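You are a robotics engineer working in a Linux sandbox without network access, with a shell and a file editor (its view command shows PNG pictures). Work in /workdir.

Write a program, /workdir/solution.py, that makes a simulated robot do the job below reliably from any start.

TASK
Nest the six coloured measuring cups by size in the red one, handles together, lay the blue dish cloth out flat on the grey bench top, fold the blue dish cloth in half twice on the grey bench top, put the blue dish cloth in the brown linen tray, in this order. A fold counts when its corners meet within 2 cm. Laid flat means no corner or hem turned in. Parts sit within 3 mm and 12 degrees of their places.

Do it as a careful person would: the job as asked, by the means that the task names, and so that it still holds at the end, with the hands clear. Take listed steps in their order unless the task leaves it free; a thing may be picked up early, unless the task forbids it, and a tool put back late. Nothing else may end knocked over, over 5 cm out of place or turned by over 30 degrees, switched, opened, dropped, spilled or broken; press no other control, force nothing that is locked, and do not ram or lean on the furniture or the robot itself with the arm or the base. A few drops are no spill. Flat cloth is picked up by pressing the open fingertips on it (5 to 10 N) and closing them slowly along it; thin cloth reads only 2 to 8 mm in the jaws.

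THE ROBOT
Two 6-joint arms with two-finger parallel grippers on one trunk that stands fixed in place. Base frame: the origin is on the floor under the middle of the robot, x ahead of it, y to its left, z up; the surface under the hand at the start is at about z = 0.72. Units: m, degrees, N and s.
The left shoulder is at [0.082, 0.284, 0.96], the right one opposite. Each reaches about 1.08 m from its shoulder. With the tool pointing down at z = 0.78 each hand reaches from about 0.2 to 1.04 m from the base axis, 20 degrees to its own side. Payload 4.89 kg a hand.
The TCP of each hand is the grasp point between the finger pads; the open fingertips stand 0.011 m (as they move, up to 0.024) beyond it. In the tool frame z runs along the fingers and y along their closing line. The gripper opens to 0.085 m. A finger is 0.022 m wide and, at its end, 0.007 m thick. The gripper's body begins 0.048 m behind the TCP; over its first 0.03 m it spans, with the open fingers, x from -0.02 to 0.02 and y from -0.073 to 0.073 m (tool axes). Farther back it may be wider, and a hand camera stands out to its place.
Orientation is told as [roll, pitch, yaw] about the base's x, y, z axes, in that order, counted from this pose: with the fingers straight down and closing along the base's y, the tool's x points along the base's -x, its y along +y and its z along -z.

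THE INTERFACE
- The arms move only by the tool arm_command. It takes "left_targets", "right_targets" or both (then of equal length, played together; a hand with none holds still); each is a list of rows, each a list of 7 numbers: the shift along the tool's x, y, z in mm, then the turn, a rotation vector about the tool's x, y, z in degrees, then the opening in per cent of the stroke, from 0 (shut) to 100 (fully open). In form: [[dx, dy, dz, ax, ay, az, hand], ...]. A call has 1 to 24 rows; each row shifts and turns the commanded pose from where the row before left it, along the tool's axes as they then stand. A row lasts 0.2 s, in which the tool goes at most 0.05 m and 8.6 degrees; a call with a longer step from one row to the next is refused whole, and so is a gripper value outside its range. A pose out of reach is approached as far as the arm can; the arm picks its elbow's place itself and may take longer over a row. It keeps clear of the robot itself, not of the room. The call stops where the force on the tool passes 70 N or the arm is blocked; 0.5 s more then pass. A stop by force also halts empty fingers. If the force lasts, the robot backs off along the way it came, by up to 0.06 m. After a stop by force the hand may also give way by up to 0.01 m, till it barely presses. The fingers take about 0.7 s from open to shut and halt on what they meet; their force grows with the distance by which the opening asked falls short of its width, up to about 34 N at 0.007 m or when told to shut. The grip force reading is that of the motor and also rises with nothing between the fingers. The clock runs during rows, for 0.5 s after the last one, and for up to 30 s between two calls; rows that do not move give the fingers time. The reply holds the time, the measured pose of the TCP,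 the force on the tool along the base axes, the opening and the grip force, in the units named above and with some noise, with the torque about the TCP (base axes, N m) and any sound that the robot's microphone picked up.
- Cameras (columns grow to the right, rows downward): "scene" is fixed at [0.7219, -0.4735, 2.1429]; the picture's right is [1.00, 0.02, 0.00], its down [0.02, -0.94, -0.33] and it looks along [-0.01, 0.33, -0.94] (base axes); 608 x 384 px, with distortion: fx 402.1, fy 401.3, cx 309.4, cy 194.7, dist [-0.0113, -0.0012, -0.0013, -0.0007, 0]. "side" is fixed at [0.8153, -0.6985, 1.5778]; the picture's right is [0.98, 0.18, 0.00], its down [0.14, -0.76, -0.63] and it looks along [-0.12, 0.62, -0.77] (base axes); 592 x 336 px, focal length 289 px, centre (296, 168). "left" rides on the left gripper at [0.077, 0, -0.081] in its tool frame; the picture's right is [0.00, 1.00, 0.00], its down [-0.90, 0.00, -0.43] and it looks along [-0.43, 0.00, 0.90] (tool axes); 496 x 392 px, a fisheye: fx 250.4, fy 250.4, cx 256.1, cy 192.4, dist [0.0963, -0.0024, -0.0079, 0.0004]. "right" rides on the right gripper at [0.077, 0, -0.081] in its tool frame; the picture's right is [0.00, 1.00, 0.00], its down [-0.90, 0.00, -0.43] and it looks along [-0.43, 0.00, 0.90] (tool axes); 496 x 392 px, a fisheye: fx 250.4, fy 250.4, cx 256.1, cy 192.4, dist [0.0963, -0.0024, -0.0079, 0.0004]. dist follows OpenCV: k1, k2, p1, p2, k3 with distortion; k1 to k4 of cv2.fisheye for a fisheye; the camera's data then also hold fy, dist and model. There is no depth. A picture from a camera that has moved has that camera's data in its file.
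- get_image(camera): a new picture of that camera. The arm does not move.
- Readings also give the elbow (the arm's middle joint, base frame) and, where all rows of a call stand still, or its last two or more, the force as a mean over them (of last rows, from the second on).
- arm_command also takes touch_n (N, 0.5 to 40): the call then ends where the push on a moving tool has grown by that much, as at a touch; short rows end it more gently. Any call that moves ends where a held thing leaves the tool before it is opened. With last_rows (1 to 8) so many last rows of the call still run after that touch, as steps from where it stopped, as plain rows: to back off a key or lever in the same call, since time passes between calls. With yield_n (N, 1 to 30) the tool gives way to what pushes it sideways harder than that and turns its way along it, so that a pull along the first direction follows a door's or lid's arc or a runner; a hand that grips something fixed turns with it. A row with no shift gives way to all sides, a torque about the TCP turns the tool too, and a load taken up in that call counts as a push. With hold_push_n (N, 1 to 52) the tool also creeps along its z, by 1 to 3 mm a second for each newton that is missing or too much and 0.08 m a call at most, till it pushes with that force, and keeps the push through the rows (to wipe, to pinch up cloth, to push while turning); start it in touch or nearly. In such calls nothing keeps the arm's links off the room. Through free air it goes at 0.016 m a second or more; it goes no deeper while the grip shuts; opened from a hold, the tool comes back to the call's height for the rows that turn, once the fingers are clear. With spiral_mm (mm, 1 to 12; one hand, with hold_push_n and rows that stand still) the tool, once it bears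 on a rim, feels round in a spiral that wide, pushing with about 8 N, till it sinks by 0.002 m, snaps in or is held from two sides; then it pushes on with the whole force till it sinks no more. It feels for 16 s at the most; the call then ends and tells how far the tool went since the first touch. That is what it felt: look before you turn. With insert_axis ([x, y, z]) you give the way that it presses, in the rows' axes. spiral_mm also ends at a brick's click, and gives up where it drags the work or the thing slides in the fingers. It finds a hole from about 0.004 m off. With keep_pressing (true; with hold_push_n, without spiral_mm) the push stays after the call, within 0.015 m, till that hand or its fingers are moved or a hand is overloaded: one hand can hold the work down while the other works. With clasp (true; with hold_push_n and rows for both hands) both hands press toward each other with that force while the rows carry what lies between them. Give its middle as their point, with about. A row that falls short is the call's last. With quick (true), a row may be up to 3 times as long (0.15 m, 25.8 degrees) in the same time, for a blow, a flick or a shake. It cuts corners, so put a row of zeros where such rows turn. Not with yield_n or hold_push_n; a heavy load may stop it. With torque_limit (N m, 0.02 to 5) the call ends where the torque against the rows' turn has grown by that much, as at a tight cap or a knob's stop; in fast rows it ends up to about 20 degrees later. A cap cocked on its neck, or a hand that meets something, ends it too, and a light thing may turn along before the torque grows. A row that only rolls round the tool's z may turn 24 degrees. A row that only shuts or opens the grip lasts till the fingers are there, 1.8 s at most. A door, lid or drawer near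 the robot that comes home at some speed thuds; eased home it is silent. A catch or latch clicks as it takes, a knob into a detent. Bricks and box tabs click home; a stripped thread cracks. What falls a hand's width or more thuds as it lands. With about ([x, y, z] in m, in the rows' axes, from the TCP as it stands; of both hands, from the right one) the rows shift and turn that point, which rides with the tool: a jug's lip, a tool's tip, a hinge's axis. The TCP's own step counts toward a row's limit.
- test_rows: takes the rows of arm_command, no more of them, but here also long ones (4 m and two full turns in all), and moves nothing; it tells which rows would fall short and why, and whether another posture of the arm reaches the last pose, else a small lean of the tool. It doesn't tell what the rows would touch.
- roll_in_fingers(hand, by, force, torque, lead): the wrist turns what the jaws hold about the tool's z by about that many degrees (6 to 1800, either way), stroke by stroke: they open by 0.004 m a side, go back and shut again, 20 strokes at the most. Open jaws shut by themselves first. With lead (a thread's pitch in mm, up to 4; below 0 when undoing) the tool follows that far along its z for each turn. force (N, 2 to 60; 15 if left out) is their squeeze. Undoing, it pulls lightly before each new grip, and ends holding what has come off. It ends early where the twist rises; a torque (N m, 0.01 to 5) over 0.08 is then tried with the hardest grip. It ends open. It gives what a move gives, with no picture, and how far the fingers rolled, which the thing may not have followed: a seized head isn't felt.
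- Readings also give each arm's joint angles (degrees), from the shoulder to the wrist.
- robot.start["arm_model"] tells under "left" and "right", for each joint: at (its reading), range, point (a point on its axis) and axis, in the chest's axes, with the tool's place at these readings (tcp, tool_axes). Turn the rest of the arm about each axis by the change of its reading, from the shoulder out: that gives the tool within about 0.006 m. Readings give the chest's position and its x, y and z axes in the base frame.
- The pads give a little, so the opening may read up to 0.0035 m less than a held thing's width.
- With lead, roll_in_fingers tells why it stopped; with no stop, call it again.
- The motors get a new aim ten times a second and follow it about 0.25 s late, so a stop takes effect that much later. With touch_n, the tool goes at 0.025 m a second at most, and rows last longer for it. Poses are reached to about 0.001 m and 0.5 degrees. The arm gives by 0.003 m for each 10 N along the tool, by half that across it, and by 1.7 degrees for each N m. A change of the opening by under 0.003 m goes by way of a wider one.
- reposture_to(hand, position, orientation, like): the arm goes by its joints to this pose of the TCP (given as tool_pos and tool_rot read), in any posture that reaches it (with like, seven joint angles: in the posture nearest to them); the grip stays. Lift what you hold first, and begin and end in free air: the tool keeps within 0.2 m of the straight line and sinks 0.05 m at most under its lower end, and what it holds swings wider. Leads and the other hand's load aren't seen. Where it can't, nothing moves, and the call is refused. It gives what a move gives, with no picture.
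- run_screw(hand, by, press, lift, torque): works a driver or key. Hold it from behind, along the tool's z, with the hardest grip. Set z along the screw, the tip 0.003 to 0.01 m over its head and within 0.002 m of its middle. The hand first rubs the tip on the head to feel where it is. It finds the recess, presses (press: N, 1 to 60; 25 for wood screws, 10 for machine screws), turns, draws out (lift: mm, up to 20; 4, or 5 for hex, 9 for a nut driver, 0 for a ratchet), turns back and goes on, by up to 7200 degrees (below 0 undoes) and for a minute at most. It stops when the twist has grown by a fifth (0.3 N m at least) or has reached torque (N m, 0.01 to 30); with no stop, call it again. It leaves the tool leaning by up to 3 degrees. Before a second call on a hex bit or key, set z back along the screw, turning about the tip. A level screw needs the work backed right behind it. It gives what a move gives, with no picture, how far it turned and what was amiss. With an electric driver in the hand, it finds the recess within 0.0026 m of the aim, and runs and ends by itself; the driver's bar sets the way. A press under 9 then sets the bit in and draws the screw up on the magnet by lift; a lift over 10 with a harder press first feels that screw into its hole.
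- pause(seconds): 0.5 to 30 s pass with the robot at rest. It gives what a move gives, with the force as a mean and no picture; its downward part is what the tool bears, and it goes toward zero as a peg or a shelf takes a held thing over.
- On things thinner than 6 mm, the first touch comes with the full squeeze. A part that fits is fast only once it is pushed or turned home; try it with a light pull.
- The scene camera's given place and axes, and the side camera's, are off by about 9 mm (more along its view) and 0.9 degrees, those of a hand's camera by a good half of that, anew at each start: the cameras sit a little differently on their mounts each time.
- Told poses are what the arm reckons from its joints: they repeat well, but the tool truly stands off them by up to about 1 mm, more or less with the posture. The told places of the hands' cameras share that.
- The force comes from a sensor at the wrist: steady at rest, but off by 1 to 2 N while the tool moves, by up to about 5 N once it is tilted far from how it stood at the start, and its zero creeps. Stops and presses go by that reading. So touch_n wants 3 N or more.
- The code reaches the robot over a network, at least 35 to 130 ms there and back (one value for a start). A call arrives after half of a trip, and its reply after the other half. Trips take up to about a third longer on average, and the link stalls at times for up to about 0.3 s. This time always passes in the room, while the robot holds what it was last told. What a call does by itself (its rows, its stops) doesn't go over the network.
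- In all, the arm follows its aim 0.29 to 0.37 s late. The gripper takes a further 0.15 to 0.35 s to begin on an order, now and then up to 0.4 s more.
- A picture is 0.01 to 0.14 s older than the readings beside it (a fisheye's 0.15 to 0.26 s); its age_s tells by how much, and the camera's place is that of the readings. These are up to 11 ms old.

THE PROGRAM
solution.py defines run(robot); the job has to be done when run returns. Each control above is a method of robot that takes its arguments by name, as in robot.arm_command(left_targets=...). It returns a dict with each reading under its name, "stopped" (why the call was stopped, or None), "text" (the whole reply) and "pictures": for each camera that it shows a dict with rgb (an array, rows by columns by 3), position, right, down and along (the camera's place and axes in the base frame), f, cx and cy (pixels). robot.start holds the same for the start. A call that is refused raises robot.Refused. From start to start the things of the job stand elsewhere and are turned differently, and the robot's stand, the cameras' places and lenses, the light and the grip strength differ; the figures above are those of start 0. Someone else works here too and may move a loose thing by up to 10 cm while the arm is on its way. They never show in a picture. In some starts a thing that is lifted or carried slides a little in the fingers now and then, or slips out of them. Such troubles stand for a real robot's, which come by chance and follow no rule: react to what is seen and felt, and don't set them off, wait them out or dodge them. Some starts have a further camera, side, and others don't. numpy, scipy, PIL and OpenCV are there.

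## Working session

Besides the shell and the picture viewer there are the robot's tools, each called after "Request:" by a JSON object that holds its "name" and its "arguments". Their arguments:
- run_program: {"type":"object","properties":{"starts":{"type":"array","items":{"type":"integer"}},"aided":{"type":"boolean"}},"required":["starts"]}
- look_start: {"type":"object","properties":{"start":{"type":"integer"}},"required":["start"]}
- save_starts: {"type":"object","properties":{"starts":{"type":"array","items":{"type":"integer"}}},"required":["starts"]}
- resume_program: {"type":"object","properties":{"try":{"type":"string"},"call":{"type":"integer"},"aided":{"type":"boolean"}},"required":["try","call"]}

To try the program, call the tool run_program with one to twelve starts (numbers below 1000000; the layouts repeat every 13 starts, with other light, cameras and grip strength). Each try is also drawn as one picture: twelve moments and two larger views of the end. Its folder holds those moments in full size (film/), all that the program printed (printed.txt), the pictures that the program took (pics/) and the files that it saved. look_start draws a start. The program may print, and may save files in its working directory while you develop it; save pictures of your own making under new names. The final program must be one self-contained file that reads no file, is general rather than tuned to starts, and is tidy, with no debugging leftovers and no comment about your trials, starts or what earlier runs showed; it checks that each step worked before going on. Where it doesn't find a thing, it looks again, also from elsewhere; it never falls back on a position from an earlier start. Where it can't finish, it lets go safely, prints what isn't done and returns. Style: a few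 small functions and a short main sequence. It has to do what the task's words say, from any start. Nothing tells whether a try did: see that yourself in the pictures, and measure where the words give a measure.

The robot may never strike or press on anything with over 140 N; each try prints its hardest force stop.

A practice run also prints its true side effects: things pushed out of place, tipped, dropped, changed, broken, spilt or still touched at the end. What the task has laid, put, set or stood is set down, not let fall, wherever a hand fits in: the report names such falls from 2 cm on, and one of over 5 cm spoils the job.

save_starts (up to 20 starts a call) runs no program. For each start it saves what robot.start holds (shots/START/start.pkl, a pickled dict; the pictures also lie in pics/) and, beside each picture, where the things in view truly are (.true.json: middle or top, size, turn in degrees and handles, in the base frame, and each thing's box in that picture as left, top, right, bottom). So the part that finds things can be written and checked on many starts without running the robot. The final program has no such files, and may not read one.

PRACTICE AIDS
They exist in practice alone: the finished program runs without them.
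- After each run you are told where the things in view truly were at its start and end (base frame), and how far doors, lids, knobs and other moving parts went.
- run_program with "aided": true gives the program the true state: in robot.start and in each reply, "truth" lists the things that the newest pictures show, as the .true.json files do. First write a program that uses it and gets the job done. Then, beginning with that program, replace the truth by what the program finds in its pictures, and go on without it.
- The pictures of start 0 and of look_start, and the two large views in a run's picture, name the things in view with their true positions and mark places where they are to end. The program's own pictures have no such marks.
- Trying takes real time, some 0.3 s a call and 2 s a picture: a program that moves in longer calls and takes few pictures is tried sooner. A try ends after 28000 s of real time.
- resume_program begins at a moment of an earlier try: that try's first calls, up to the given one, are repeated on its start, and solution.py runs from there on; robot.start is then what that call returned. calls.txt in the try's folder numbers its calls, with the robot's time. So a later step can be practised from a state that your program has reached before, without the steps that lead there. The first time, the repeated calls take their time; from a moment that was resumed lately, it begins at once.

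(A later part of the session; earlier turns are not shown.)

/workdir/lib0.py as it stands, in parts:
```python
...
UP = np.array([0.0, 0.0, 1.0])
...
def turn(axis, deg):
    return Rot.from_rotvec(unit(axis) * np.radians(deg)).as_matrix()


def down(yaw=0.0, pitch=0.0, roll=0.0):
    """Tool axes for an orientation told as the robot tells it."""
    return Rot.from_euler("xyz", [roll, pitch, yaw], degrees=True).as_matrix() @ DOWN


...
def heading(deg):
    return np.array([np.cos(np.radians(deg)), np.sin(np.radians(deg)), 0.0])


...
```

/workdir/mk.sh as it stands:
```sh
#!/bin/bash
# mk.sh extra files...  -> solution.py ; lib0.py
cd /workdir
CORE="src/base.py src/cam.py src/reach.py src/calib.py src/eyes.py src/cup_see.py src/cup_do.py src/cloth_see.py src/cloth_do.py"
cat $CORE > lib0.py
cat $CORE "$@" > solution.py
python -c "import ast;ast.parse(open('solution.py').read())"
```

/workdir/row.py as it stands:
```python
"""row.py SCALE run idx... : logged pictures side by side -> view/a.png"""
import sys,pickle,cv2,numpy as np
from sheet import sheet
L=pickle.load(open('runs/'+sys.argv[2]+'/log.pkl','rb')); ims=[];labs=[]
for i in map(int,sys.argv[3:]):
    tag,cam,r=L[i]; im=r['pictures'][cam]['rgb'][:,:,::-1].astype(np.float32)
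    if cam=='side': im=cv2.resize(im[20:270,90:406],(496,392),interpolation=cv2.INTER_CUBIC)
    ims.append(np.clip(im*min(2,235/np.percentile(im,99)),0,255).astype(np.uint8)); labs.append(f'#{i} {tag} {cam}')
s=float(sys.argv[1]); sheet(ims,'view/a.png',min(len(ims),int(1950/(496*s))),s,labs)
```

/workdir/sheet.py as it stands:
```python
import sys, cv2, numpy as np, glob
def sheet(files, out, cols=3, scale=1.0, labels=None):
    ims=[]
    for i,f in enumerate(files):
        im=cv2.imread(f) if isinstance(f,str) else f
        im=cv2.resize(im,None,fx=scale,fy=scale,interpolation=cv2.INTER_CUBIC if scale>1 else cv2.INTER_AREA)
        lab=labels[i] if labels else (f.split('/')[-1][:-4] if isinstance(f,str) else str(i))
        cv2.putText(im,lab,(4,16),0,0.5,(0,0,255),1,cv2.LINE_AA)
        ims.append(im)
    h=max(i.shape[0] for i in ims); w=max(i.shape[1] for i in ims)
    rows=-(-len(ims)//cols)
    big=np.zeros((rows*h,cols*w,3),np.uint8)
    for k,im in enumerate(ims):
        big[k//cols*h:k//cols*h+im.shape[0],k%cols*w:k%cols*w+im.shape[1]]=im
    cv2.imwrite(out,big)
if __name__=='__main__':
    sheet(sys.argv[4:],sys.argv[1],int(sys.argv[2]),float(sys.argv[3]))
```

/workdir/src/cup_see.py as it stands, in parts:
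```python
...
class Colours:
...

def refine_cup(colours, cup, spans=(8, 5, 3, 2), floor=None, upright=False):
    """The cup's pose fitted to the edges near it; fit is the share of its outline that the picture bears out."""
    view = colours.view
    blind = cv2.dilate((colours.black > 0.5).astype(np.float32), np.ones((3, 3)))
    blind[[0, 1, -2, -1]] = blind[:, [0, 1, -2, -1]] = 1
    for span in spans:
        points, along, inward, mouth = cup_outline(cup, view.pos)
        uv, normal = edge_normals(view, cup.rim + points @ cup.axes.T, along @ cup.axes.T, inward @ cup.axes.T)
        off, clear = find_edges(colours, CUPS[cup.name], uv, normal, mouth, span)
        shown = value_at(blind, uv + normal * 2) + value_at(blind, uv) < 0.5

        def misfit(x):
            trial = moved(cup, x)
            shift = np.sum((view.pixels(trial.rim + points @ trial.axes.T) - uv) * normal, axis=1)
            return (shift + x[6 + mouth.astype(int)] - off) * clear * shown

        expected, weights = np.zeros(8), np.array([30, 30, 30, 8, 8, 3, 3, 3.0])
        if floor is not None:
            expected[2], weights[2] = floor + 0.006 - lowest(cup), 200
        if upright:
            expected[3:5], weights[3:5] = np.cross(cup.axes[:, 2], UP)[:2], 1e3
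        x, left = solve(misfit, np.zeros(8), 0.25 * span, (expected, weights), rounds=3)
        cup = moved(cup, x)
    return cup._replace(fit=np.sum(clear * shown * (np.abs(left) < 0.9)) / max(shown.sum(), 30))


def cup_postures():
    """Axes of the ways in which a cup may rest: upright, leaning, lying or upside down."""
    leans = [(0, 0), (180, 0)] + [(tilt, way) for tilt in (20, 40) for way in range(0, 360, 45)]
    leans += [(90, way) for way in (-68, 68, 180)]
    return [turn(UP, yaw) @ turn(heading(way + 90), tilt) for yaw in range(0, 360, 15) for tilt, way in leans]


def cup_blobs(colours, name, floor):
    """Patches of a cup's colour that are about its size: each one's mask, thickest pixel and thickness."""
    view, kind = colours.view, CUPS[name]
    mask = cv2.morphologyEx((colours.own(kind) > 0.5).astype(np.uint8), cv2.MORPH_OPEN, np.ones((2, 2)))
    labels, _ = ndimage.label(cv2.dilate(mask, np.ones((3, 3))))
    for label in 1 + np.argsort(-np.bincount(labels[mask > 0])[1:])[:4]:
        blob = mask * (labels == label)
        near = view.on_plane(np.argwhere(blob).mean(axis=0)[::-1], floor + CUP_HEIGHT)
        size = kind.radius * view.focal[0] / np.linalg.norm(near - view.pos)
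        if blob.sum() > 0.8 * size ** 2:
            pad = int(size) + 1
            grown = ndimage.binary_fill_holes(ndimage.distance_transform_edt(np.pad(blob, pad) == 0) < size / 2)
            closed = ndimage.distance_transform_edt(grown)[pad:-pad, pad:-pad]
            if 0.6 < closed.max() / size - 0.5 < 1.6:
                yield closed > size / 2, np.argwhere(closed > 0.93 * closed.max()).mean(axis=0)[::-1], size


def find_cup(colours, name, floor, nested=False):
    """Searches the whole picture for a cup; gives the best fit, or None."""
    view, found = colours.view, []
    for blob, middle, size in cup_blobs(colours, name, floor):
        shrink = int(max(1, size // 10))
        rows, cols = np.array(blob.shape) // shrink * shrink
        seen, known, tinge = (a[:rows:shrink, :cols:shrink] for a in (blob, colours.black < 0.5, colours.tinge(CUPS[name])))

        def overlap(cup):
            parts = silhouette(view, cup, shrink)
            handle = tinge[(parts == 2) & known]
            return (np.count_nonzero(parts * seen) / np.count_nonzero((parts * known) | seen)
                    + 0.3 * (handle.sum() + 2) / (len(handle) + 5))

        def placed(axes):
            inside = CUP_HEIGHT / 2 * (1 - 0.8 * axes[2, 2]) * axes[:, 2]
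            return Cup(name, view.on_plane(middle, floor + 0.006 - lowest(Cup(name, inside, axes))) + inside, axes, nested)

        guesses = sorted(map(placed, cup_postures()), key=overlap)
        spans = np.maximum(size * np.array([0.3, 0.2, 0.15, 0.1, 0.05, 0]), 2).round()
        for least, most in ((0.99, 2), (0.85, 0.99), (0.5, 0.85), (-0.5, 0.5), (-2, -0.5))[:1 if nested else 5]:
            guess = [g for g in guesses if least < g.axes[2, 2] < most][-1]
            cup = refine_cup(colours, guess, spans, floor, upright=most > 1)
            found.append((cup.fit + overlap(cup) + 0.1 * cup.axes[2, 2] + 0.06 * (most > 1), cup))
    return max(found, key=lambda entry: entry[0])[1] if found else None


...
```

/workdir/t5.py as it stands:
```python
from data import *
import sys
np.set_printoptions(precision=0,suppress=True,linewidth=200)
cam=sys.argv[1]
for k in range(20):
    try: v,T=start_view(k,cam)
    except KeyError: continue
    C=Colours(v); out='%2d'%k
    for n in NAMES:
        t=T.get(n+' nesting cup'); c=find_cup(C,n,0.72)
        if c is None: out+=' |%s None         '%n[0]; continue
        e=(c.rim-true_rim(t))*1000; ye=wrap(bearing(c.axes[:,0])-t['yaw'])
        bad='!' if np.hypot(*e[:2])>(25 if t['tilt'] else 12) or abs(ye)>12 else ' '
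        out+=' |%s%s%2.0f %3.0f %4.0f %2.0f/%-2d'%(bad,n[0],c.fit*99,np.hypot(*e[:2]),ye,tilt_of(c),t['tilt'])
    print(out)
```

Request:
{"name": "run_program", "arguments": {"starts": [26,27,29,31,32,33,35,36,37,41,47,53], "aided": true}}

```text
start 26: the program ran to its end; ended at 133 s after 72 calls; force stops 0; side effects: none; picture: runs/021_start26/film.png
truly, at the start (base frame, m): orange nesting cup middle [0.797, 0.457, 0.748], turned 177.0 degrees; yellow nesting cup middle [0.599, 0.431, 0.758], turned -48.0 degrees; green nesting cup middle [0.904, 0.325, 0.76], turned 19.0 degrees; blue nesting cup middle [0.723, 0.336, 0.76], turned -90.0 degrees; purple nesting cup middle [0.671, 0.255, 0.76], turned 90.0 degrees; blue dish cloth middle [0.705, -0.099, 0.743], its own corners [[0.649, -0.088, 0.721], [0.642, -0.199, 0.721], [0.696, -0.16, 0.721], [0.766, 0.028, 0.721]], 22% lying open; grey bench top top [0.889, -0.04, 0.72], turned -90.0 degrees; linen tray top [0.818, -0.374, 0.725], turned -75.0 degrees; red nesting cup middle [0.775, 0.245, 0.76], turned 90.0 degrees; drying board middle [0.744, 0.295, 0.726], turned -90.0 degrees; brown linen tray middle [0.818, -0.374, 0.735], turned -75.0 degrees
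truly, at the end (base frame, m): orange nesting cup middle [0.776, 0.246, 0.764], turned 89.0 degrees; yellow nesting cup middle [0.776, 0.249, 0.768], turned 89.0 degrees; green nesting cup middle [0.956, 0.275, 0.742], turned 77.0 degrees; blue nesting cup middle [0.723, 0.336, 0.76], turned -90.0 degrees; purple nesting cup middle [0.671, 0.255, 0.76], turned 90.0 degrees; blue dish cloth middle [0.705, -0.099, 0.743], its own corners [[0.649, -0.088, 0.721], [0.642, -0.199, 0.721], [0.696, -0.16, 0.721], [0.766, 0.028, 0.721]], 22% lying open; grey bench top top [0.889, -0.04, 0.72], turned -90.0 degrees; linen tray top [0.818, -0.374, 0.725], turned -75.0 degrees; drying board middle [0.744, 0.295, 0.726], turned -90.0 degrees; door lever middle [0.439, 0.772, 1.021], turned to -0.0 degrees (shut 0.0, open 40.0); red nesting cup middle [0.775, 0.245, 0.76], turned 90.0 degrees; brown linen tray middle [0.818, -0.374, 0.735], turned -75.0 degrees
truly, parts that move: door lever turns from 0 (shut) to 40 (open) degrees: -0 at the start, -0 to -0 on the way, -0 at the end
the green cup can't be made out

start 27: the program ran to its end; ended at 149 s after 97 calls; force stops 0; side effects: none; picture: runs/021_start27/film.png
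truly, at the start (base frame, m): orange nesting cup middle [0.764, 0.463, 0.75], turned 46.0 degrees; yellow nesting cup middle [0.519, 0.34, 0.76], turned -90.0 degrees; green nesting cup middle [0.827, 0.186, 0.76], turned -31.0 degrees; blue nesting cup middle [0.623, 0.336, 0.76], turned -90.0 degrees; purple nesting cup middle [0.571, 0.255, 0.76], turned 90.0 degrees; blue dish cloth middle [0.612, -0.096, 0.741], its own corners [[0.55, -0.092, 0.721], [0.564, -0.186, 0.721], [0.636, -0.17, 0.721], [0.697, 0.012, 0.721]], 22% lying open; grey bench top top [0.789, -0.04, 0.72], turned -90.0 degrees; linen tray top [0.718, -0.419, 0.725], turned -90.0 degrees; red nesting cup middle [0.675, 0.245, 0.76], turned 90.0 degrees; drying board middle [0.644, 0.295, 0.726], turned -90.0 degrees; brown linen tray middle [0.718, -0.419, 0.735], turned -90.0 degrees
truly, at the end (base frame, m): orange nesting cup middle [0.674, 0.249, 0.764], turned 91.0 degrees; yellow nesting cup middle [0.675, 0.251, 0.768], turned 89.0 degrees; green nesting cup middle [0.675, 0.252, 0.772], turned 90.0 degrees; blue nesting cup middle [0.676, 0.253, 0.776], turned 90.0 degrees; purple nesting cup middle [0.676, 0.257, 0.78], turned 90.0 degrees; blue dish cloth middle [0.612, -0.096, 0.741], its own corners [[0.55, -0.092, 0.721], [0.564, -0.186, 0.721], [0.636, -0.17, 0.721], [0.697, 0.012, 0.721]], 22% lying open; grey bench top top [0.789, -0.04, 0.72], turned -90.0 degrees; linen tray top [0.718, -0.419, 0.725], turned -90.0 degrees; drying board middle [0.644, 0.295, 0.726], turned -90.0 degrees; brown linen tray middle [0.718, -0.419, 0.735], turned -90.0 degrees; red nesting cup middle [0.675, 0.246, 0.76], turned 90.0 degrees

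start 29: the program ran to its end; ended at 147 s after 97 calls; force stops 0; side effects: none; picture: runs/021_start29/film.png
truly, at the start (base frame, m): orange nesting cup middle [0.777, 0.392, 0.76], turned -90.0 degrees; yellow nesting cup middle [0.557, 0.446, 0.76], turned 18.0 degrees; green nesting cup middle [0.87, 0.181, 0.748], turned -15.0 degrees; blue nesting cup middle [0.673, 0.386, 0.76], turned -90.0 degrees; purple nesting cup middle [0.605, 0.278, 0.76], turned 2.0 degrees; blue dish cloth middle [0.627, -0.032, 0.74], its own corners [[0.583, -0.053, 0.721], [0.633, -0.136, 0.721], [0.658, -0.094, 0.722], [0.652, 0.131, 0.723]], 24% lying open; grey bench top top [0.839, 0.01, 0.72], turned -90.0 degrees; linen tray top [0.717, -0.298, 0.725], turned -85.0 degrees; red nesting cup middle [0.725, 0.295, 0.76], turned 90.0 degrees; drying board middle [0.694, 0.345, 0.726], turned -90.0 degrees; brown linen tray middle [0.717, -0.298, 0.735], turned -85.0 degrees
truly, at the end (base frame, m): orange nesting cup middle [0.727, 0.297, 0.764], turned 87.0 degrees; yellow nesting cup middle [0.727, 0.299, 0.768], turned 87.0 degrees; green nesting cup middle [0.728, 0.3, 0.772], turned 86.0 degrees; blue nesting cup middle [0.728, 0.301, 0.776], turned 86.0 degrees; purple nesting cup middle [0.728, 0.304, 0.78], turned 87.0 degrees; blue dish cloth middle [0.627, -0.032, 0.74], its own corners [[0.583, -0.053, 0.721], [0.633, -0.136, 0.721], [0.658, -0.094, 0.722], [0.652, 0.131, 0.723]], 24% lying open; grey bench top top [0.839, 0.01, 0.72], turned -90.0 degrees; linen tray top [0.717, -0.298, 0.725], turned -85.0 degrees; drying board middle [0.694, 0.345, 0.726], turned -90.0 degrees; red nesting cup middle [0.725, 0.295, 0.76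], turned 90.0 degrees; brown linen tray middle [0.717, -0.298, 0.735], turned -85.0 degrees; door lever middle [0.389, 0.822, 1.021], turned to -0.0 degrees (shut 0.0, open 40.0)
truly, parts that move: door lever turns from 0 (shut) to 40 (open) degrees: -0 at the start, -0 to -0 on the way, -0 at the end

start 31: the program ran to its end; ended at 142 s after 96 calls; force stops 0; side effects: none; picture: runs/021_start31/film.png
truly, at the start (base frame, m): orange nesting cup middle [0.862, 0.414, 0.76], turned 3.0 degrees; yellow nesting cup middle [0.605, 0.402, 0.76], turned -27.0 degrees; green nesting cup middle [0.915, 0.224, 0.76], turned -33.0 degrees; blue nesting cup middle [0.723, 0.336, 0.76], turned -90.0 degrees; purple nesting cup middle [0.615, 0.231, 0.76], turned 102.0 degrees; blue dish cloth middle [0.709, -0.074, 0.743], its own corners [[0.656, -0.065, 0.721], [0.662, -0.158, 0.721], [0.694, -0.155, 0.721], [0.805, 0.047, 0.721]], 23% lying open; grey bench top top [0.889, -0.04, 0.72], turned -90.0 degrees; linen tray top [0.832, -0.434, 0.725], turned -128.0 degrees; brown linen tray middle [0.832, -0.434, 0.735], turned -128.0 degrees; red nesting cup middle [0.775, 0.245, 0.76], turned 90.0 degrees; drying board middle [0.744, 0.295, 0.726], turned -90.0 degrees
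truly, at the end (base frame, m): orange nesting cup middle [0.776, 0.248, 0.764], turned 90.0 degrees; yellow nesting cup middle [0.776, 0.249, 0.768], turned 90.0 degrees; green nesting cup middle [0.776, 0.252, 0.772], turned 90.0 degrees; blue nesting cup middle [0.776, 0.253, 0.776], turned 90.0 degrees; purple nesting cup middle [0.776, 0.257, 0.78], turned 90.0 degrees; blue dish cloth middle [0.709, -0.074, 0.743], its own corners [[0.656, -0.065, 0.721], [0.662, -0.158, 0.721], [0.694, -0.155, 0.721], [0.805, 0.047, 0.721]], 23% lying open; grey bench top top [0.889, -0.04, 0.72], turned -90.0 degrees; linen tray top [0.832, -0.434, 0.725], turned -128.0 degrees; drying board middle [0.744, 0.295, 0.726], turned -90.0 degrees; door lever middle [0.439, 0.772, 1.021], turned to -0.0 degrees (shut 0.0, open 40.0); red nesting cup middle [0.775, 0.246, 0.76], turned 90.0 degrees; brown linen tray middle [0.832, -0.434, 0.735], turned -128.0 degrees
truly, parts that move: door lever turns from 0 (shut) to 40 (open) degrees: -0 at the start, -0 to -0 on the way, -0 at the end

start 32: the program ran to its end; ended at 161 s after 106 calls; force stops 0; side effects: none; picture: runs/021_start32/film.png
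truly, at the start (base frame, m): orange nesting cup middle [0.682, 0.491, 0.76], turned 75.0 degrees; yellow nesting cup middle [0.459, 0.408, 0.76], turned -128.0 degrees; green nesting cup middle [0.78, 0.254, 0.76], turned 40.0 degrees; blue nesting cup middle [0.573, 0.386, 0.76], turned -90.0 degrees; purple nesting cup middle [0.506, 0.228, 0.76], turned -131.0 degrees; blue dish cloth middle [0.64, -0.016, 0.744], its own corners [[0.579, -0.019, 0.721], [0.61, -0.12, 0.721], [0.645, -0.099, 0.721], [0.682, 0.144, 0.725]], 22% lying open; grey bench top top [0.739, 0.01, 0.72], turned -90.0 degrees; linen tray top [0.591, -0.346, 0.725], turned -65.0 degrees; red nesting cup middle [0.625, 0.295, 0.76], turned 90.0 degrees; drying board middle [0.594, 0.345, 0.726], turned -90.0 degrees; brown linen tray middle [0.591, -0.346, 0.735], turned -65.0 degrees
truly, at the end (base frame, m): orange nesting cup middle [0.626, 0.297, 0.764], turned 90.0 degrees; yellow nesting cup middle [0.626, 0.299, 0.768], turned 91.0 degrees; green nesting cup middle [0.626, 0.301, 0.772], turned 90.0 degrees; blue nesting cup middle [0.627, 0.302, 0.776], turned 88.0 degrees; purple nesting cup middle [0.627, 0.306, 0.78], turned 88.0 degrees; blue dish cloth middle [0.64, -0.016, 0.744], its own corners [[0.579, -0.019, 0.721], [0.61, -0.12, 0.721], [0.645, -0.099, 0.721], [0.682, 0.144, 0.725]], 22% lying open; grey bench top top [0.739, 0.01, 0.72], turned -90.0 degrees; linen tray top [0.591, -0.346, 0.725], turned -65.0 degrees; brown linen tray middle [0.591, -0.346, 0.735], turned -65.0 degrees; drying board middle [0.594, 0.345, 0.726], turned -90.0 degrees; red nesting cup middle [0.625, 0.295, 0.76], turned 90.0 degrees

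start 33: the program ran to its end; ended at 145 s after 97 calls; force stops 0; side effects: none; picture: runs/021_start33/film.png
truly, at the start (base frame, m): orange nesting cup middle [0.677, 0.392, 0.76], turned -90.0 degrees; yellow nesting cup middle [0.452, 0.46, 0.76], turned 100.0 degrees; green nesting cup middle [0.812, 0.194, 0.738], turned -33.0 degrees; blue nesting cup middle [0.573, 0.386, 0.76], turned -90.0 degrees; purple nesting cup middle [0.515, 0.234, 0.748], turned 96.0 degrees; blue dish cloth middle [0.659, -0.074, 0.746], its own corners [[0.61, -0.081, 0.721], [0.637, -0.179, 0.721], [0.691, -0.15, 0.721], [0.715, 0.044, 0.721]], 20% lying open; grey bench top top [0.739, 0.01, 0.72], turned -90.0 degrees; linen tray top [0.712, -0.358, 0.725], turned -105.0 degrees; red nesting cup middle [0.625, 0.295, 0.76], turned 90.0 degrees; drying board middle [0.594, 0.345, 0.726], turned -90.0 degrees; brown linen tray middle [0.712, -0.358, 0.735], turned -105.0 degrees
truly, at the end (base frame, m): orange nesting cup middle [0.626, 0.297, 0.764], turned 89.0 degrees; yellow nesting cup middle [0.626, 0.3, 0.768], turned 90.0 degrees; green nesting cup middle [0.626, 0.302, 0.772], turned 90.0 degrees; blue nesting cup middle [0.626, 0.304, 0.776], turned 90.0 degrees; purple nesting cup middle [0.626, 0.306, 0.78], turned 88.0 degrees; blue dish cloth middle [0.659, -0.074, 0.746], its own corners [[0.61, -0.081, 0.721], [0.637, -0.179, 0.721], [0.691, -0.15, 0.721], [0.715, 0.044, 0.721]], 20% lying open; grey bench top top [0.739, 0.01, 0.72], turned -90.0 degrees; linen tray top [0.712, -0.358, 0.725], turned -105.0 degrees; drying board middle [0.594, 0.345, 0.726], turned -90.0 degrees; red nesting cup middle [0.625, 0.295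, 0.76], turned 90.0 degrees; brown linen tray middle [0.712, -0.358, 0.735], turned -105.0 degrees

start 35: the program ran to its end; ended at 144 s after 97 calls; force stops 0; side effects: none; picture: runs/021_start35/film.png
truly, at the start (base frame, m): orange nesting cup middle [0.761, 0.472, 0.75], turned 44.0 degrees; yellow nesting cup middle [0.505, 0.433, 0.76], turned 84.0 degrees; green nesting cup middle [0.873, 0.241, 0.748], turned 22.0 degrees; blue nesting cup middle [0.623, 0.336, 0.76], turned -90.0 degrees; purple nesting cup middle [0.53, 0.255, 0.76], turned 104.0 degrees; blue dish cloth middle [0.726, -0.073, 0.745], its own corners [[0.673, -0.088, 0.721], [0.732, -0.165, 0.721], [0.756, -0.129, 0.721], [0.743, 0.065, 0.721]], 21% lying open; grey bench top top [0.789, -0.04, 0.72], turned -90.0 degrees; linen tray top [0.648, -0.357, 0.725], turned -79.0 degrees; drying board middle [0.644, 0.295, 0.726], turned -90.0 degrees; red nesting cup middle [0.675, 0.245, 0.76], turned 90.0 degrees; brown linen tray middle [0.648, -0.357, 0.735], turned -79.0 degrees
truly, at the end (base frame, m): orange nesting cup middle [0.673, 0.246, 0.764], turned 94.0 degrees; yellow nesting cup middle [0.672, 0.249, 0.768], turned 96.0 degrees; green nesting cup middle [0.672, 0.251, 0.772], turned 96.0 degrees; blue nesting cup middle [0.671, 0.253, 0.776], turned 96.0 degrees; purple nesting cup middle [0.67, 0.256, 0.78], turned 97.0 degrees; blue dish cloth middle [0.726, -0.073, 0.745], its own corners [[0.673, -0.088, 0.721], [0.732, -0.165, 0.721], [0.756, -0.129, 0.721], [0.743, 0.065, 0.721]], 21% lying open; grey bench top top [0.789, -0.04, 0.72], turned -90.0 degrees; linen tray top [0.648, -0.357, 0.725], turned -79.0 degrees;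 brown linen tray middle [0.648, -0.357, 0.735], turned -79.0 degrees; drying board middle [0.644, 0.295, 0.726], turned -90.0 degrees; red nesting cup middle [0.675, 0.245, 0.76], turned 90.0 degrees; door lever middle [0.339, 0.772, 1.021], turned to -0.0 degrees (shut 0.0, open 40.0)
truly, parts that move: door lever turns from 0 (shut) to 40 (open) degrees: -0 at the start, -0 to -0 on the way, -0 at the end

start 36: the program ran to its end; ended at 145 s after 98 calls; force stops 0; side effects: none; picture: runs/021_start36/film.png
truly, at the start (base frame, m): orange nesting cup middle [0.85, 0.412, 0.76], turned 28.0 degrees; yellow nesting cup middle [0.583, 0.335, 0.76], turned 100.0 degrees; green nesting cup middle [0.971, 0.198, 0.745], turned 11.0 degrees; blue nesting cup middle [0.723, 0.336, 0.76], turned -90.0 degrees; purple nesting cup middle [0.683, 0.182, 0.76], turned -98.0 degrees; blue dish cloth middle [0.744, -0.044, 0.744], its own corners [[0.686, -0.055, 0.721], [0.726, -0.14, 0.721], [0.78, -0.11, 0.721], [0.755, 0.093, 0.731]], 20% lying open; grey bench top top [0.889, -0.04, 0.72], turned -90.0 degrees; linen tray top [0.796, -0.427, 0.725], turned -70.0 degrees; red nesting cup middle [0.775, 0.245, 0.76], turned 90.0 degrees; drying board middle [0.744, 0.295, 0.726], turned -90.0 degrees; brown linen tray middle [0.796, -0.427, 0.735], turned -70.0 degrees
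truly, at the end (base frame, m): orange nesting cup middle [0.776, 0.247, 0.764], turned 88.0 degrees; yellow nesting cup middle [0.777, 0.25, 0.768], turned 88.0 degrees; green nesting cup middle [0.777, 0.251, 0.772], turned 88.0 degrees; blue nesting cup middle [0.777, 0.252, 0.776], turned 88.0 degrees; purple nesting cup middle [0.776, 0.256, 0.78], turned 88.0 degrees; blue dish cloth middle [0.744, -0.044, 0.744], its own corners [[0.686, -0.055, 0.721], [0.726, -0.14, 0.721], [0.78, -0.11, 0.721], [0.755, 0.093, 0.731]], 20% lying open; grey bench top top [0.889, -0.04, 0.72], turned -90.0 degrees; linen tray top [0.796, -0.427, 0.725], turned -70.0 degrees; drying board middle [0.744, 0.295, 0.726], turned -90.0 degrees; brown linen tray middle [0.796, -0.427, 0.735], turned -70.0 degrees; red nesting cup middle [0.775, 0.245, 0.76], turned 90.0 degrees

start 37: the program ran to its end; ended at 156 s after 101 calls; force stops 0; side effects: none; picture: runs/021_start37/film.png
truly, at the start (base frame, m): orange nesting cup middle [0.85, 0.443, 0.756], turned -9.0 degrees; yellow nesting cup middle [0.588, 0.375, 0.76], turned 86.0 degrees; green nesting cup middle [0.863, 0.166, 0.76], turned -91.0 degrees; blue nesting cup middle [0.716, 0.415, 0.76], turned 83.0 degrees; purple nesting cup middle [0.624, 0.184, 0.76], turned -179.0 degrees; blue dish cloth middle [0.716, -0.066, 0.742], its own corners [[0.662, -0.059, 0.721], [0.678, -0.152, 0.721], [0.703, -0.136, 0.722], [0.819, 0.02, 0.721]], 22% lying open; grey bench top top [0.889, -0.04, 0.72], turned -90.0 degrees; linen tray top [0.87, -0.423, 0.725], turned -121.0 degrees; drying board middle [0.744, 0.295, 0.726], turned -90.0 degrees; door lever middle [0.439, 0.772, 1.021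], turned to -0.0 degrees (shut 0.0, open 40.0); red nesting cup middle [0.775, 0.245, 0.76], turned 90.0 degrees
truly, at the end (base frame, m): orange nesting cup middle [0.775, 0.247, 0.764], turned 90.0 degrees; yellow nesting cup middle [0.775, 0.249, 0.768], turned 90.0 degrees; green nesting cup middle [0.775, 0.25, 0.772], turned 89.0 degrees; blue nesting cup middle [0.775, 0.251, 0.776], turned 89.0 degrees; purple nesting cup middle [0.783, 0.254, 0.78], turned 78.0 degrees; blue dish cloth middle [0.716, -0.066, 0.742], its own corners [[0.662, -0.059, 0.721], [0.678, -0.152, 0.721], [0.703, -0.136, 0.722], [0.819, 0.02, 0.721]], 22% lying open; grey bench top top [0.889, -0.04, 0.72], turned -90.0 degrees; linen tray top [0.87, -0.423, 0.725], turned -121.0 degrees; drying board middle [0.744, 0.295, 0.726], turned -90.0 degrees; door lever middle [0.439, 0.772, 1.021], turned to -0.0 degrees (shut 0.0, open 40.0); red nesting cup middle [0.775, 0.245, 0.76], turned 90.0 degrees; brown linen tray middle [0.87, -0.423, 0.735], turned -121.0 degrees
truly, parts that move: door lever turns from 0 (shut) to 40 (open) degrees: -0 at the start, -0 to -0 on the way, -0 at the end

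start 41: the program ran to its end; ended at 181 s after 112 calls; force stops 0; side effects: none; picture: runs/021_start41/film.png
truly, at the start (base frame, m): orange nesting cup middle [0.727, 0.442, 0.76], turned -90.0 degrees; yellow nesting cup middle [0.491, 0.374, 0.76], turned -71.0 degrees; green nesting cup middle [0.808, 0.251, 0.748], turned 16.0 degrees; blue nesting cup middle [0.623, 0.436, 0.76], turned -90.0 degrees; purple nesting cup middle [0.522, 0.221, 0.748], turned -130.0 degrees; blue dish cloth middle [0.646, -0.014, 0.74], its own corners [[0.592, -0.044, 0.721], [0.643, -0.118, 0.721], [0.68, -0.081, 0.721], [0.668, 0.14, 0.721]], 23% lying open; grey bench top top [0.789, 0.06, 0.72], turned -90.0 degrees; linen tray top [0.749, -0.273, 0.725], turned -67.0 degrees; red nesting cup middle [0.675, 0.345, 0.76], turned 90.0 degrees; drying board middle [0.644, 0.395, 0.726], turned -90.0 degrees; brown linen tray middle [0.749, -0.273, 0.735], turned -67.0 degrees
truly, at the end (base frame, m): orange nesting cup middle [0.676, 0.347, 0.764], turned 88.0 degrees; yellow nesting cup middle [0.677, 0.351, 0.768], turned 87.0 degrees; green nesting cup middle [0.677, 0.351, 0.772], turned 87.0 degrees; blue nesting cup middle [0.677, 0.352, 0.776], turned 87.0 degrees; purple nesting cup middle [0.677, 0.355, 0.78], turned 87.0 degrees; blue dish cloth middle [0.646, -0.014, 0.74], its own corners [[0.592, -0.044, 0.721], [0.643, -0.118, 0.721], [0.68, -0.081, 0.721], [0.668, 0.14, 0.721]], 23% lying open; grey bench top top [0.789, 0.06, 0.72], turned -90.0 degrees; linen tray top [0.749, -0.273, 0.725], turned -67.0 degrees; red nesting cup middle [0.675, 0.345, 0.76], turned 90.0 degrees; drying board middle [0.644, 0.395, 0.726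], turned -90.0 degrees; brown linen tray middle [0.749, -0.273, 0.735], turned -67.0 degrees

start 47: the program ran to its end; ended at 163 s after 101 calls; force stops 0; side effects: none; picture: runs/021_start47/film.png
truly, at the start (base frame, m): orange nesting cup middle [0.727, 0.342, 0.76], turned -90.0 degrees; yellow nesting cup middle [0.509, 0.376, 0.76], turned -108.0 degrees; green nesting cup middle [0.874, 0.315, 0.748], turned -17.0 degrees; blue nesting cup middle [0.623, 0.336, 0.76], turned -90.0 degrees; purple nesting cup middle [0.552, 0.186, 0.76], turned 148.0 degrees; blue dish cloth middle [0.712, -0.09, 0.744], its own corners [[0.659, -0.12, 0.721], [0.708, -0.211, 0.721], [0.734, -0.145, 0.721], [0.715, 0.06, 0.721]], 23% lying open; grey bench top top [0.789, -0.04, 0.72], turned -90.0 degrees; linen tray top [0.728, -0.39, 0.725], turned -75.0 degrees; red nesting cup middle [0.675, 0.245, 0.76], turned 90.0 degrees; drying board middle [0.644, 0.295, 0.726], turned -90.0 degrees; brown linen tray middle [0.728, -0.39, 0.735], turned -75.0 degrees
truly, at the end (base frame, m): orange nesting cup middle [0.675, 0.248, 0.764], turned 90.0 degrees; yellow nesting cup middle [0.675, 0.25, 0.768], turned 90.0 degrees; green nesting cup middle [0.675, 0.253, 0.772], turned 90.0 degrees; blue nesting cup middle [0.675, 0.254, 0.776], turned 89.0 degrees; purple nesting cup middle [0.675, 0.258, 0.78], turned 89.0 degrees; blue dish cloth middle [0.712, -0.09, 0.744], its own corners [[0.659, -0.12, 0.721], [0.708, -0.211, 0.721], [0.734, -0.145, 0.721], [0.715, 0.06, 0.721]], 23% lying open; grey bench top top [0.789, -0.04, 0.72], turned -90.0 degrees; linen tray top [0.728, -0.39, 0.725], turned -75.0 degrees; drying board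 middle [0.644, 0.295, 0.726], turned -90.0 degrees; red nesting cup middle [0.675, 0.245, 0.76], turned 90.0 degrees; brown linen tray middle [0.728, -0.39, 0.735], turned -75.0 degrees

start 53: the program ran to its end; ended at 163 s after 108 calls; force stops 0; side effects: none; picture: runs/021_start53/film.png
truly, at the start (base frame, m): orange nesting cup middle [0.764, 0.463, 0.75], turned 46.0 degrees; yellow nesting cup middle [0.519, 0.34, 0.76], turned -90.0 degrees; green nesting cup middle [0.827, 0.186, 0.76], turned -31.0 degrees; blue nesting cup middle [0.623, 0.336, 0.76], turned -90.0 degrees; purple nesting cup middle [0.571, 0.255, 0.76], turned 90.0 degrees; blue dish cloth middle [0.612, -0.096, 0.741], its own corners [[0.55, -0.092, 0.721], [0.564, -0.186, 0.721], [0.636, -0.17, 0.721], [0.697, 0.012, 0.721]], 22% lying open; grey bench top top [0.789, -0.04, 0.72], turned -90.0 degrees; linen tray top [0.718, -0.419, 0.725], turned -90.0 degrees; red nesting cup middle [0.675, 0.245, 0.76], turned 90.0 degrees; drying board middle [0.644, 0.295, 0.726], turned -90.0 degrees; brown linen tray middle [0.718, -0.419, 0.735], turned -90.0 degrees
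truly, at the end (base frame, m): orange nesting cup middle [0.673, 0.247, 0.764], turned 94.0 degrees; yellow nesting cup middle [0.672, 0.249, 0.768], turned 95.0 degrees; green nesting cup middle [0.672, 0.251, 0.772], turned 95.0 degrees; blue nesting cup middle [0.672, 0.252, 0.776], turned 95.0 degrees; purple nesting cup middle [0.671, 0.255, 0.78], turned 95.0 degrees; blue dish cloth middle [0.612, -0.096, 0.741], its own corners [[0.55, -0.092, 0.721], [0.564, -0.186, 0.721], [0.636, -0.17, 0.721], [0.697, 0.012, 0.721]], 22% lying open; grey bench top top [0.789, -0.04, 0.72], turned -90.0 degrees; linen tray top [0.718, -0.419, 0.725], turned -90.0 degrees; drying board middle [0.644, 0.295, 0.726], turned -90.0 degrees; brown linen tray middle [0.718, -0.419, 0.735], turned -90.0 degrees; red nesting cup middle [0.675, 0.245, 0.76], turned 90.0 degrees; door lever middle [0.339, 0.772, 1.021], turned to -0.0 degrees (shut 0.0, open 40.0)
truly, parts that move: door lever turns from 0 (shut) to 40 (open) degrees: -0 at the start, -0 to -0 on the way, -0 at the end
```

```bash
cd /workdir; for k in 26 37; do echo == $k; tail -n 22 runs/021_start$k/out.txt | cut -c1-140; done; echo; grep -H -E "^(TRY.*False|blocked|!!)" runs/021_*/out.txt | cut -c1-220; for k in 35 53; do echo == $k;  grep -B4 -A3 "TRY orange" runs/021_start$k/out.txt | cut -c1-140; done
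```

```text
== 26
seated [0.4763, 0.8128, -0.218] 0.6569 -0.309
cup 10 green fit 0.94 tilt 0 [0.871, 0.314, 0.786] 18 err [-1.5, 0.0, -2.5] -0.6 0
grip green (0, 0)
cup 11 green fit 0.76 tilt 0 [0.871, 0.314, 0.787] 18 err [-0.9, 0.2, -0.8] -0.6 0
width 0.0614 [-0.26, -0.02, 0.25]
!!SHORT left 90.7 [0.8713, 0.3145, 0.8921] [0.8716, 0.3146, 0.8919] stopped in row 4 (left hand): the held thing left the tool; the commande
TRY green True False 93.9 0.0
cup 12 green fit 0.30 tilt 85 [0.922, 0.254, 0.754] -16 err [-26.2, 11.9, -16.3] -93.1 86
cup 13 green fit 0.66 tilt 0 [0.941, 0.245, 0.782] 85 err [-7.0, 2.5, 11.7] 7.7 86
cup 13 blue fit 0.90 tilt 27 [0.721, 0.372, 0.784] -89 err [-2.4, 0.1, -3.6] 1.3 0
cup 13 purple fit 0.52 tilt 0 [0.669, 0.216, 0.782] 89 err [-1.7, -1.7, -5.8] -0.7 0
cup 14 green fit 0.51 tilt 96 [0.921, 0.246, 0.753] 178 err [-27.6, 3.9, -17.5] 100.6 86
cup 15 green fit 0.40 tilt 90 [0.921, 0.248, 0.754] 75 err [-27.8, 6.0, -15.7] -1.9 86
cup 16 green fit 0.73 tilt 5 [0.941, 0.246, 0.783] 83 err [-7.4, 3.2, 13.4] 5.6 86
cup 16 blue fit 0.93 tilt 21 [0.721, 0.372, 0.782] -88 err [-2.0, 0.1, -5.6] 2.4 0
cup 16 purple fit 0.61 tilt 14 [0.668, 0.217, 0.784] 88 err [-2.7, -0.5, -4.1] -1.8 0
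cup 17 green fit 0.49 tilt 95 [0.921, 0.246, 0.752] -154 err [-27.7, 3.5, -17.8] 128.8 86
cup 18 green fit 0.71 tilt 5 [0.94, 0.247, 0.784] 81 err [-8.3, 4.5, 14.5] 4.4 86
cup 18 blue fit 0.87 tilt 22 [0.721, 0.372, 0.783] -88 err [-1.8, 0.3, -4.6] 2.4 0
cup 18 purple fit 0.57 tilt 10 [0.668, 0.217, 0.784] 89 err [-2.5, -0.1, -3.7] -0.7 0
cup 19 green fit 0.47 tilt 95 [0.954, 0.266, 0.753] 84 err [5.5, 23.4, -17.4] 6.7 86
STUCK the green cup can't be made out
== 37
cup 14 green fit 0.97 tilt 4 [0.775, 0.218, 0.8] 90 err [1.0, 0.1, -0.3] 0.7 0
seated [0.4027, -0.9085, 1.0087] 4.1834 -1.056
cup 15 blue fit 0.94 tilt 0 [0.712, 0.38, 0.786] 83 err [0.1, -0.2, -2.3] 0.5 0
grip blue (0, 0)
cup 16 blue fit 0.90 tilt 0 [0.712, 0.38, 0.786] 83 err [0.2, 0.7, -1.7] 0.2 0
width 0.0535 [0.0, 0.15, 1.65]
held 0.855 [-0.2805, -0.0062, 0.9395] 0.4543
cup 17 green fit 0.89 tilt 0 [0.775, 0.218, 0.8] 90 err [0.4, 0.2, -0.2] 0.9 0
insert None [0.2874, 0.339, 0.7352] [0.3, -0.3, -0.2]
TRY blue True True 109.9 0.0535
cup 18 blue fit 0.95 tilt 0 [0.775, 0.218, 0.803] 90 err [-0.4, 1.0, -1.2] 0.8 0
seated [0.1406, -0.2272, -0.938] 0.4842 -0.1396
cup 19 purple fit 0.95 tilt 0 [0.662, 0.186, 0.786] -179 err [0.8, 0.9, -1.8] 0.5 0
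grip purple (18, 0)
cup 20 purple fit 0.92 tilt 0 [0.661, 0.186, 0.786] -180 err [-0.4, 1.1, -1.8] -0.7 0
width 0.0455 [0.27, 0.08, 0.7]
held 0.9363 [0.4568, -0.4444, 1.108] 0.4305
cup 21 blue fit 0.98 tilt 0 [0.775, 0.217, 0.804] 79 err [-0.1, 0.3, 0.0] -10.4 0
insert None [-0.5487, 0.7321, -0.4129] [0.4, -0.2, 0.3]
TRY purple True True 147.2 0.0455
cup 22 purple fit 0.93 tilt 3 [0.775, 0.217, 0.806] 78 err [-0.7, -0.2, -1.5] 0.4 0
seated [-0.7594, 0.3912, -1.5438] 2.6638 -0.1574

runs/021_start26/out.txt:!!SHORT left 90.7 [0.8713, 0.3145, 0.8921] [0.8716, 0.3146, 0.8919] stopped in row 4 (left hand): the held thing left the tool; the commanded pose is now the measured one time_s: 90.7|left_tool_p
runs/021_start26/out.txt:TRY green True False 93.9 0.0
runs/021_start41/out.txt:!!SHORT left 81.4 [0.7754, 0.2421, 0.8921] [0.7746, 0.2426, 0.8917] stopped in row 6 (left hand): the held thing left the tool; the commanded pose is now the measured one time_s: 81.4|left_tool_p
runs/021_start41/out.txt:TRY green True False 84.5 0.0
runs/021_start53/out.txt:TRY yellow False False 41.3 0.0851
== 35
width 0.0775 [1.19, -0.46, -0.18]
held 0.8091 [-0.647, -0.496, 0.3749] 0.1733
cup 4 red fit 0.90 tilt 0 [0.675, 0.218, 0.788] 94 err [0.2, 0.2, 0.0] 3.5 0
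insert None [-0.2379, -0.1828, 0.0749] [0.9, -0.4, -0.3]
TRY orange True True 28.6 0.0775
cup 5 orange fit 0.93 tilt 1 [0.675, 0.217, 0.791] 94 err [-0.3, 0.4, -1.0] 0.3 0
seated [-0.43, -0.696, -0.9788] 1.3595 0.8077
cup 6 yellow fit 0.99 tilt 0 [0.502, 0.402, 0.786] 84 err [0.4, 0.2, -1.7] 0.4 0
== 53
width 0.0775 [-0.1, 0.14, -0.56]
held 0.8222 [0.3643, -0.3427, 0.1738] 0.416
cup 4 red fit 0.81 tilt 0 [0.675, 0.217, 0.787] 94 err [-0.4, -0.5, -0.6] 3.6 0
insert None [-0.2383, 0.2792, -0.0189] [-0.3, -0.3, -0.5]
TRY orange True True 26.7 0.0775
cup 5 orange fit 0.85 tilt 1 [0.675, 0.216, 0.791] 94 err [0.1, -1.1, -0.6] 0.1 0
seated [0.5316, -0.5192, -0.0409] 0.9272 0.4553
cup 6 yellow fit 0.99 tilt 0 [0.519, 0.373, 0.786] -90 err [0.3, 1.8, -1.9] -0.4 0
```

```bash
cd /workdir; python t6.py 021_start26:12:green 021_start26:13:green 021_start26:14:green 021_start26:15:green 021_start26:17:green 021_start26:19:green;  cp view/a.png view/b.png; python row.py 1 021_start26 14 15 19; grep -n "" runs/021_start26/calls.txt | sed -n 48,62p | cut -c1-120
```

```text
48:48 84.5 s arm_command
49:49 86.2 s arm_command
50:50 88.5 s arm_command
51:51 90.7 s arm_command
52:52 93.9 s arm_command
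53:53 95.6 s arm_command
54:54 96.8 s arm_command
55:55 98.5 s arm_command
56:56 101.5 s arm_command
57:57 101.6 s get_image
58:58 104.4 s arm_command
59:59 104.5 s get_image
60:60 109.1 s arm_command
61:61 109.2 s get_image
62:62 112.4 s arm_command
```

View /workdir/view/b.png

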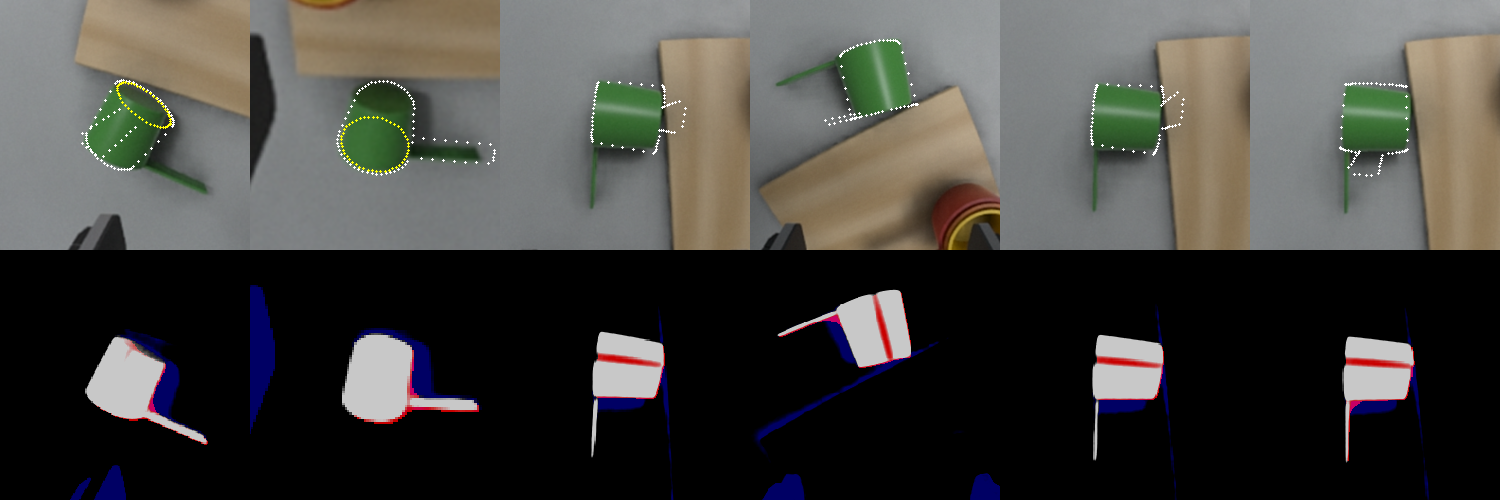

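```bash
cd /workdir; python - <<'EOF'
s=open('src/cup_see.py').read()
a=s.index("def cup_postures"); b=s.index("def cup_blobs")
s=s[:a]+'''def cup_postures():
    """The ways in which a cup may rest, as groups of axes: upright, leaning a little or far, lying, upside down."""
    ways = range(0, 360, 45)
    groups = [[(0, 0)], [(20, way) for way in ways], [(40, way) for way in ways], [(86, 77)], [(86, -77)],
              [(86, way) for way in (130, 180, 230)], [(180, 0)]]
    return [[turn(UP, yaw) @ turn(heading(way + 90), tilt) for yaw in range(0, 360, 15 if len(leans) > 1 else 5)
             for tilt, way in leans] for leans in groups]


'''+s[b:]
a=s.index("        guesses = sorted"); b=s.index("    return max(found")
s=s[:a]+'''        spans = np.maximum(size * np.array([0.3, 0.2, 0.15, 0.1, 0.05, 0]), 2).round()
        for k, group in enumerate(cup_postures()[:1 if nested else None]):
            cup = refine_cup(colours, max(map(placed, group), key=overlap), spans, floor, upright=k == 0)
            found.append((cup.fit + overlap(cup) + 0.05 * cup.axes[2, 2] + 0.06 * (k == 0), cup))
'''+s[b:]
s=s.replace("def cup_postures():","@functools.cache\ndef cup_postures():")
s=s.replace("floor=None, upright=False):","floor=None, upright=False, turning=True):").replace("np.array([30, 30, 30, 8, 8, 3, 3, 3.0])","np.array([30, 30, 30, 8, 8, 3 if turning else 1e4, 3, 3.0])")
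open('src/cup_see.py','w').write(s)
EOF
./mk.sh; python t6.py 021_start26:12:green 021_start26:13:green 021_start26:14:green 021_start26:15:green 021_start26:17:green 021_start26:19:green 12:green 019_start21:0:yellow; time python t5.py left
```

```text
 0 | r88   2    0  0/0  | o86   5   -1  2/0  | y92   8   -1 12/12 | g92   1    0  1/0  | b88   2   -3 29/0  | p75   6   -7 155/0 
 1 | r97   2    0  0/0  |!o52  28  152 71/14 | y89   1    0  0/0  | g96   5    1  0/0  | b93   2    0  0/0  | p81   2    1  0/0 
 2 | r91   3    1  0/0  | o90   4    0  0/0  | y82   1    0 12/0  |!g37   5  -22 175/0  | b83   3    0  0/0  | p68   1   -1  0/0 
 3 | r94   0    1  0/0  | o94   2    0  0/0  | y92   4   -0  0/0  | g94   7   -0 18/15 | b90   2    0  0/0  | p79   2    2 14/0 
 4 | r90   1    0  0/0  | o96   3    1  0/0  | y95   9    0 13/13 | g96   5    0  0/0  | b96   2    1  0/0  | p76   1   -0  0/0 
 5 | r96   1    1  0/0  | o96   3    1  0/0  | y90   2    1  0/0  | g95   2    0  0/0  | b92   3    0  0/0  | p80   1    0  0/0 
 6 | r76   3    0  0/0  | o87   2   -0  0/0  |!y91   2   15 25/0  | g97   4    1  0/0  | b86   1    1  0/0  | p64   3    1  0/0 
 7 | r82   1    0  0/0  | o89   2   -0  0/0  | y96   2   -0  0/0  |!g60  28    3 97/36 | b90   2    6 28/0  | p63   0    1  0/0 
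 8 | r78   3   -0  0/0  | o82   1    1  0/0  | y77   4    1  0/0  | g81   2    1  2/0  | b81   9   -1 170/0  | p64   6   -1  0/0 
 9 | r85   2    1  2/0  | o87   7   -0 11/11 | y77   3    1  0/0  | g88   2    1  0/0  | b87   1    1  0/0  | p57   4    1  0/0 
10 | r89   4    1  0/0  | o95   6   -0  0/0  | y88   2    0  0/0  | g92   5   -0 15/15 | b98   5   -1  0/0  | p89   4    0  0/0 
11 | r86   4    0  0/0  | o93   4   -1 12/12 | y74   3    0  0/0  | g63   6   -0  0/0  | b90   2    2 11/0  | p85   6   -1  1/0 
12 | r94   1    0  0/0  | o88   1   -1  0/0  | y96   3    1  0/0  |!g63  29   -1 89/36 | b88   1   -0  0/0  | p68   2   -1  0/0 
13 | r91   2    1  0/0  | o81   7   -0  0/0  | y88   7    0 12/12 | g93   2    1  0/0  | b86   3   -0  0/0  | p77   5   -6 170/0 
14 | r82   2    1  0/0  | o94   9   -1 14/14 | y93   0   -0 17/0  |!g82  32   -7 82/0  | b98   1   -0 20/0  | p68   5   -2 164/0 
15 | r93   3    1  0/0  | o92   4   -0  0/0  | y82   1   -0  0/0  | g94   2    1  0/0  | b91   3   -0  0/0  | p67   1   -1  0/0 
16 | r92   4    1  0/0  | o93   3   -0  0/0  | y86   1   -1  0/0  | g50  24   11 75/15 | b87   2   -0  0/0  | p70   2    1 19/0 
17 | r98   1    0  0/0  |!o88   4   42  0/0  | y95   9    1 14/13 | g94   5   -1  0/0  | b97   2    1  0/0  | p76   1    0  0/0 
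18 | r96   3    1  0/0  | o98   4    1  0/0  | y89   1    0  0/0  | g95   6    0  0/0  | b96   3   -1  0/0  | p70   2    1  3/0 
19 | r85   2   -0  0/0  | o83   1    0  0/0  | y84   1    1  0/0  | g95   3    1  0/0  | b89   1   -1  0/0  | p62   3    1  0/0 
real	1m1.339s
user	0m57.889s
sys	0m0.498s
```

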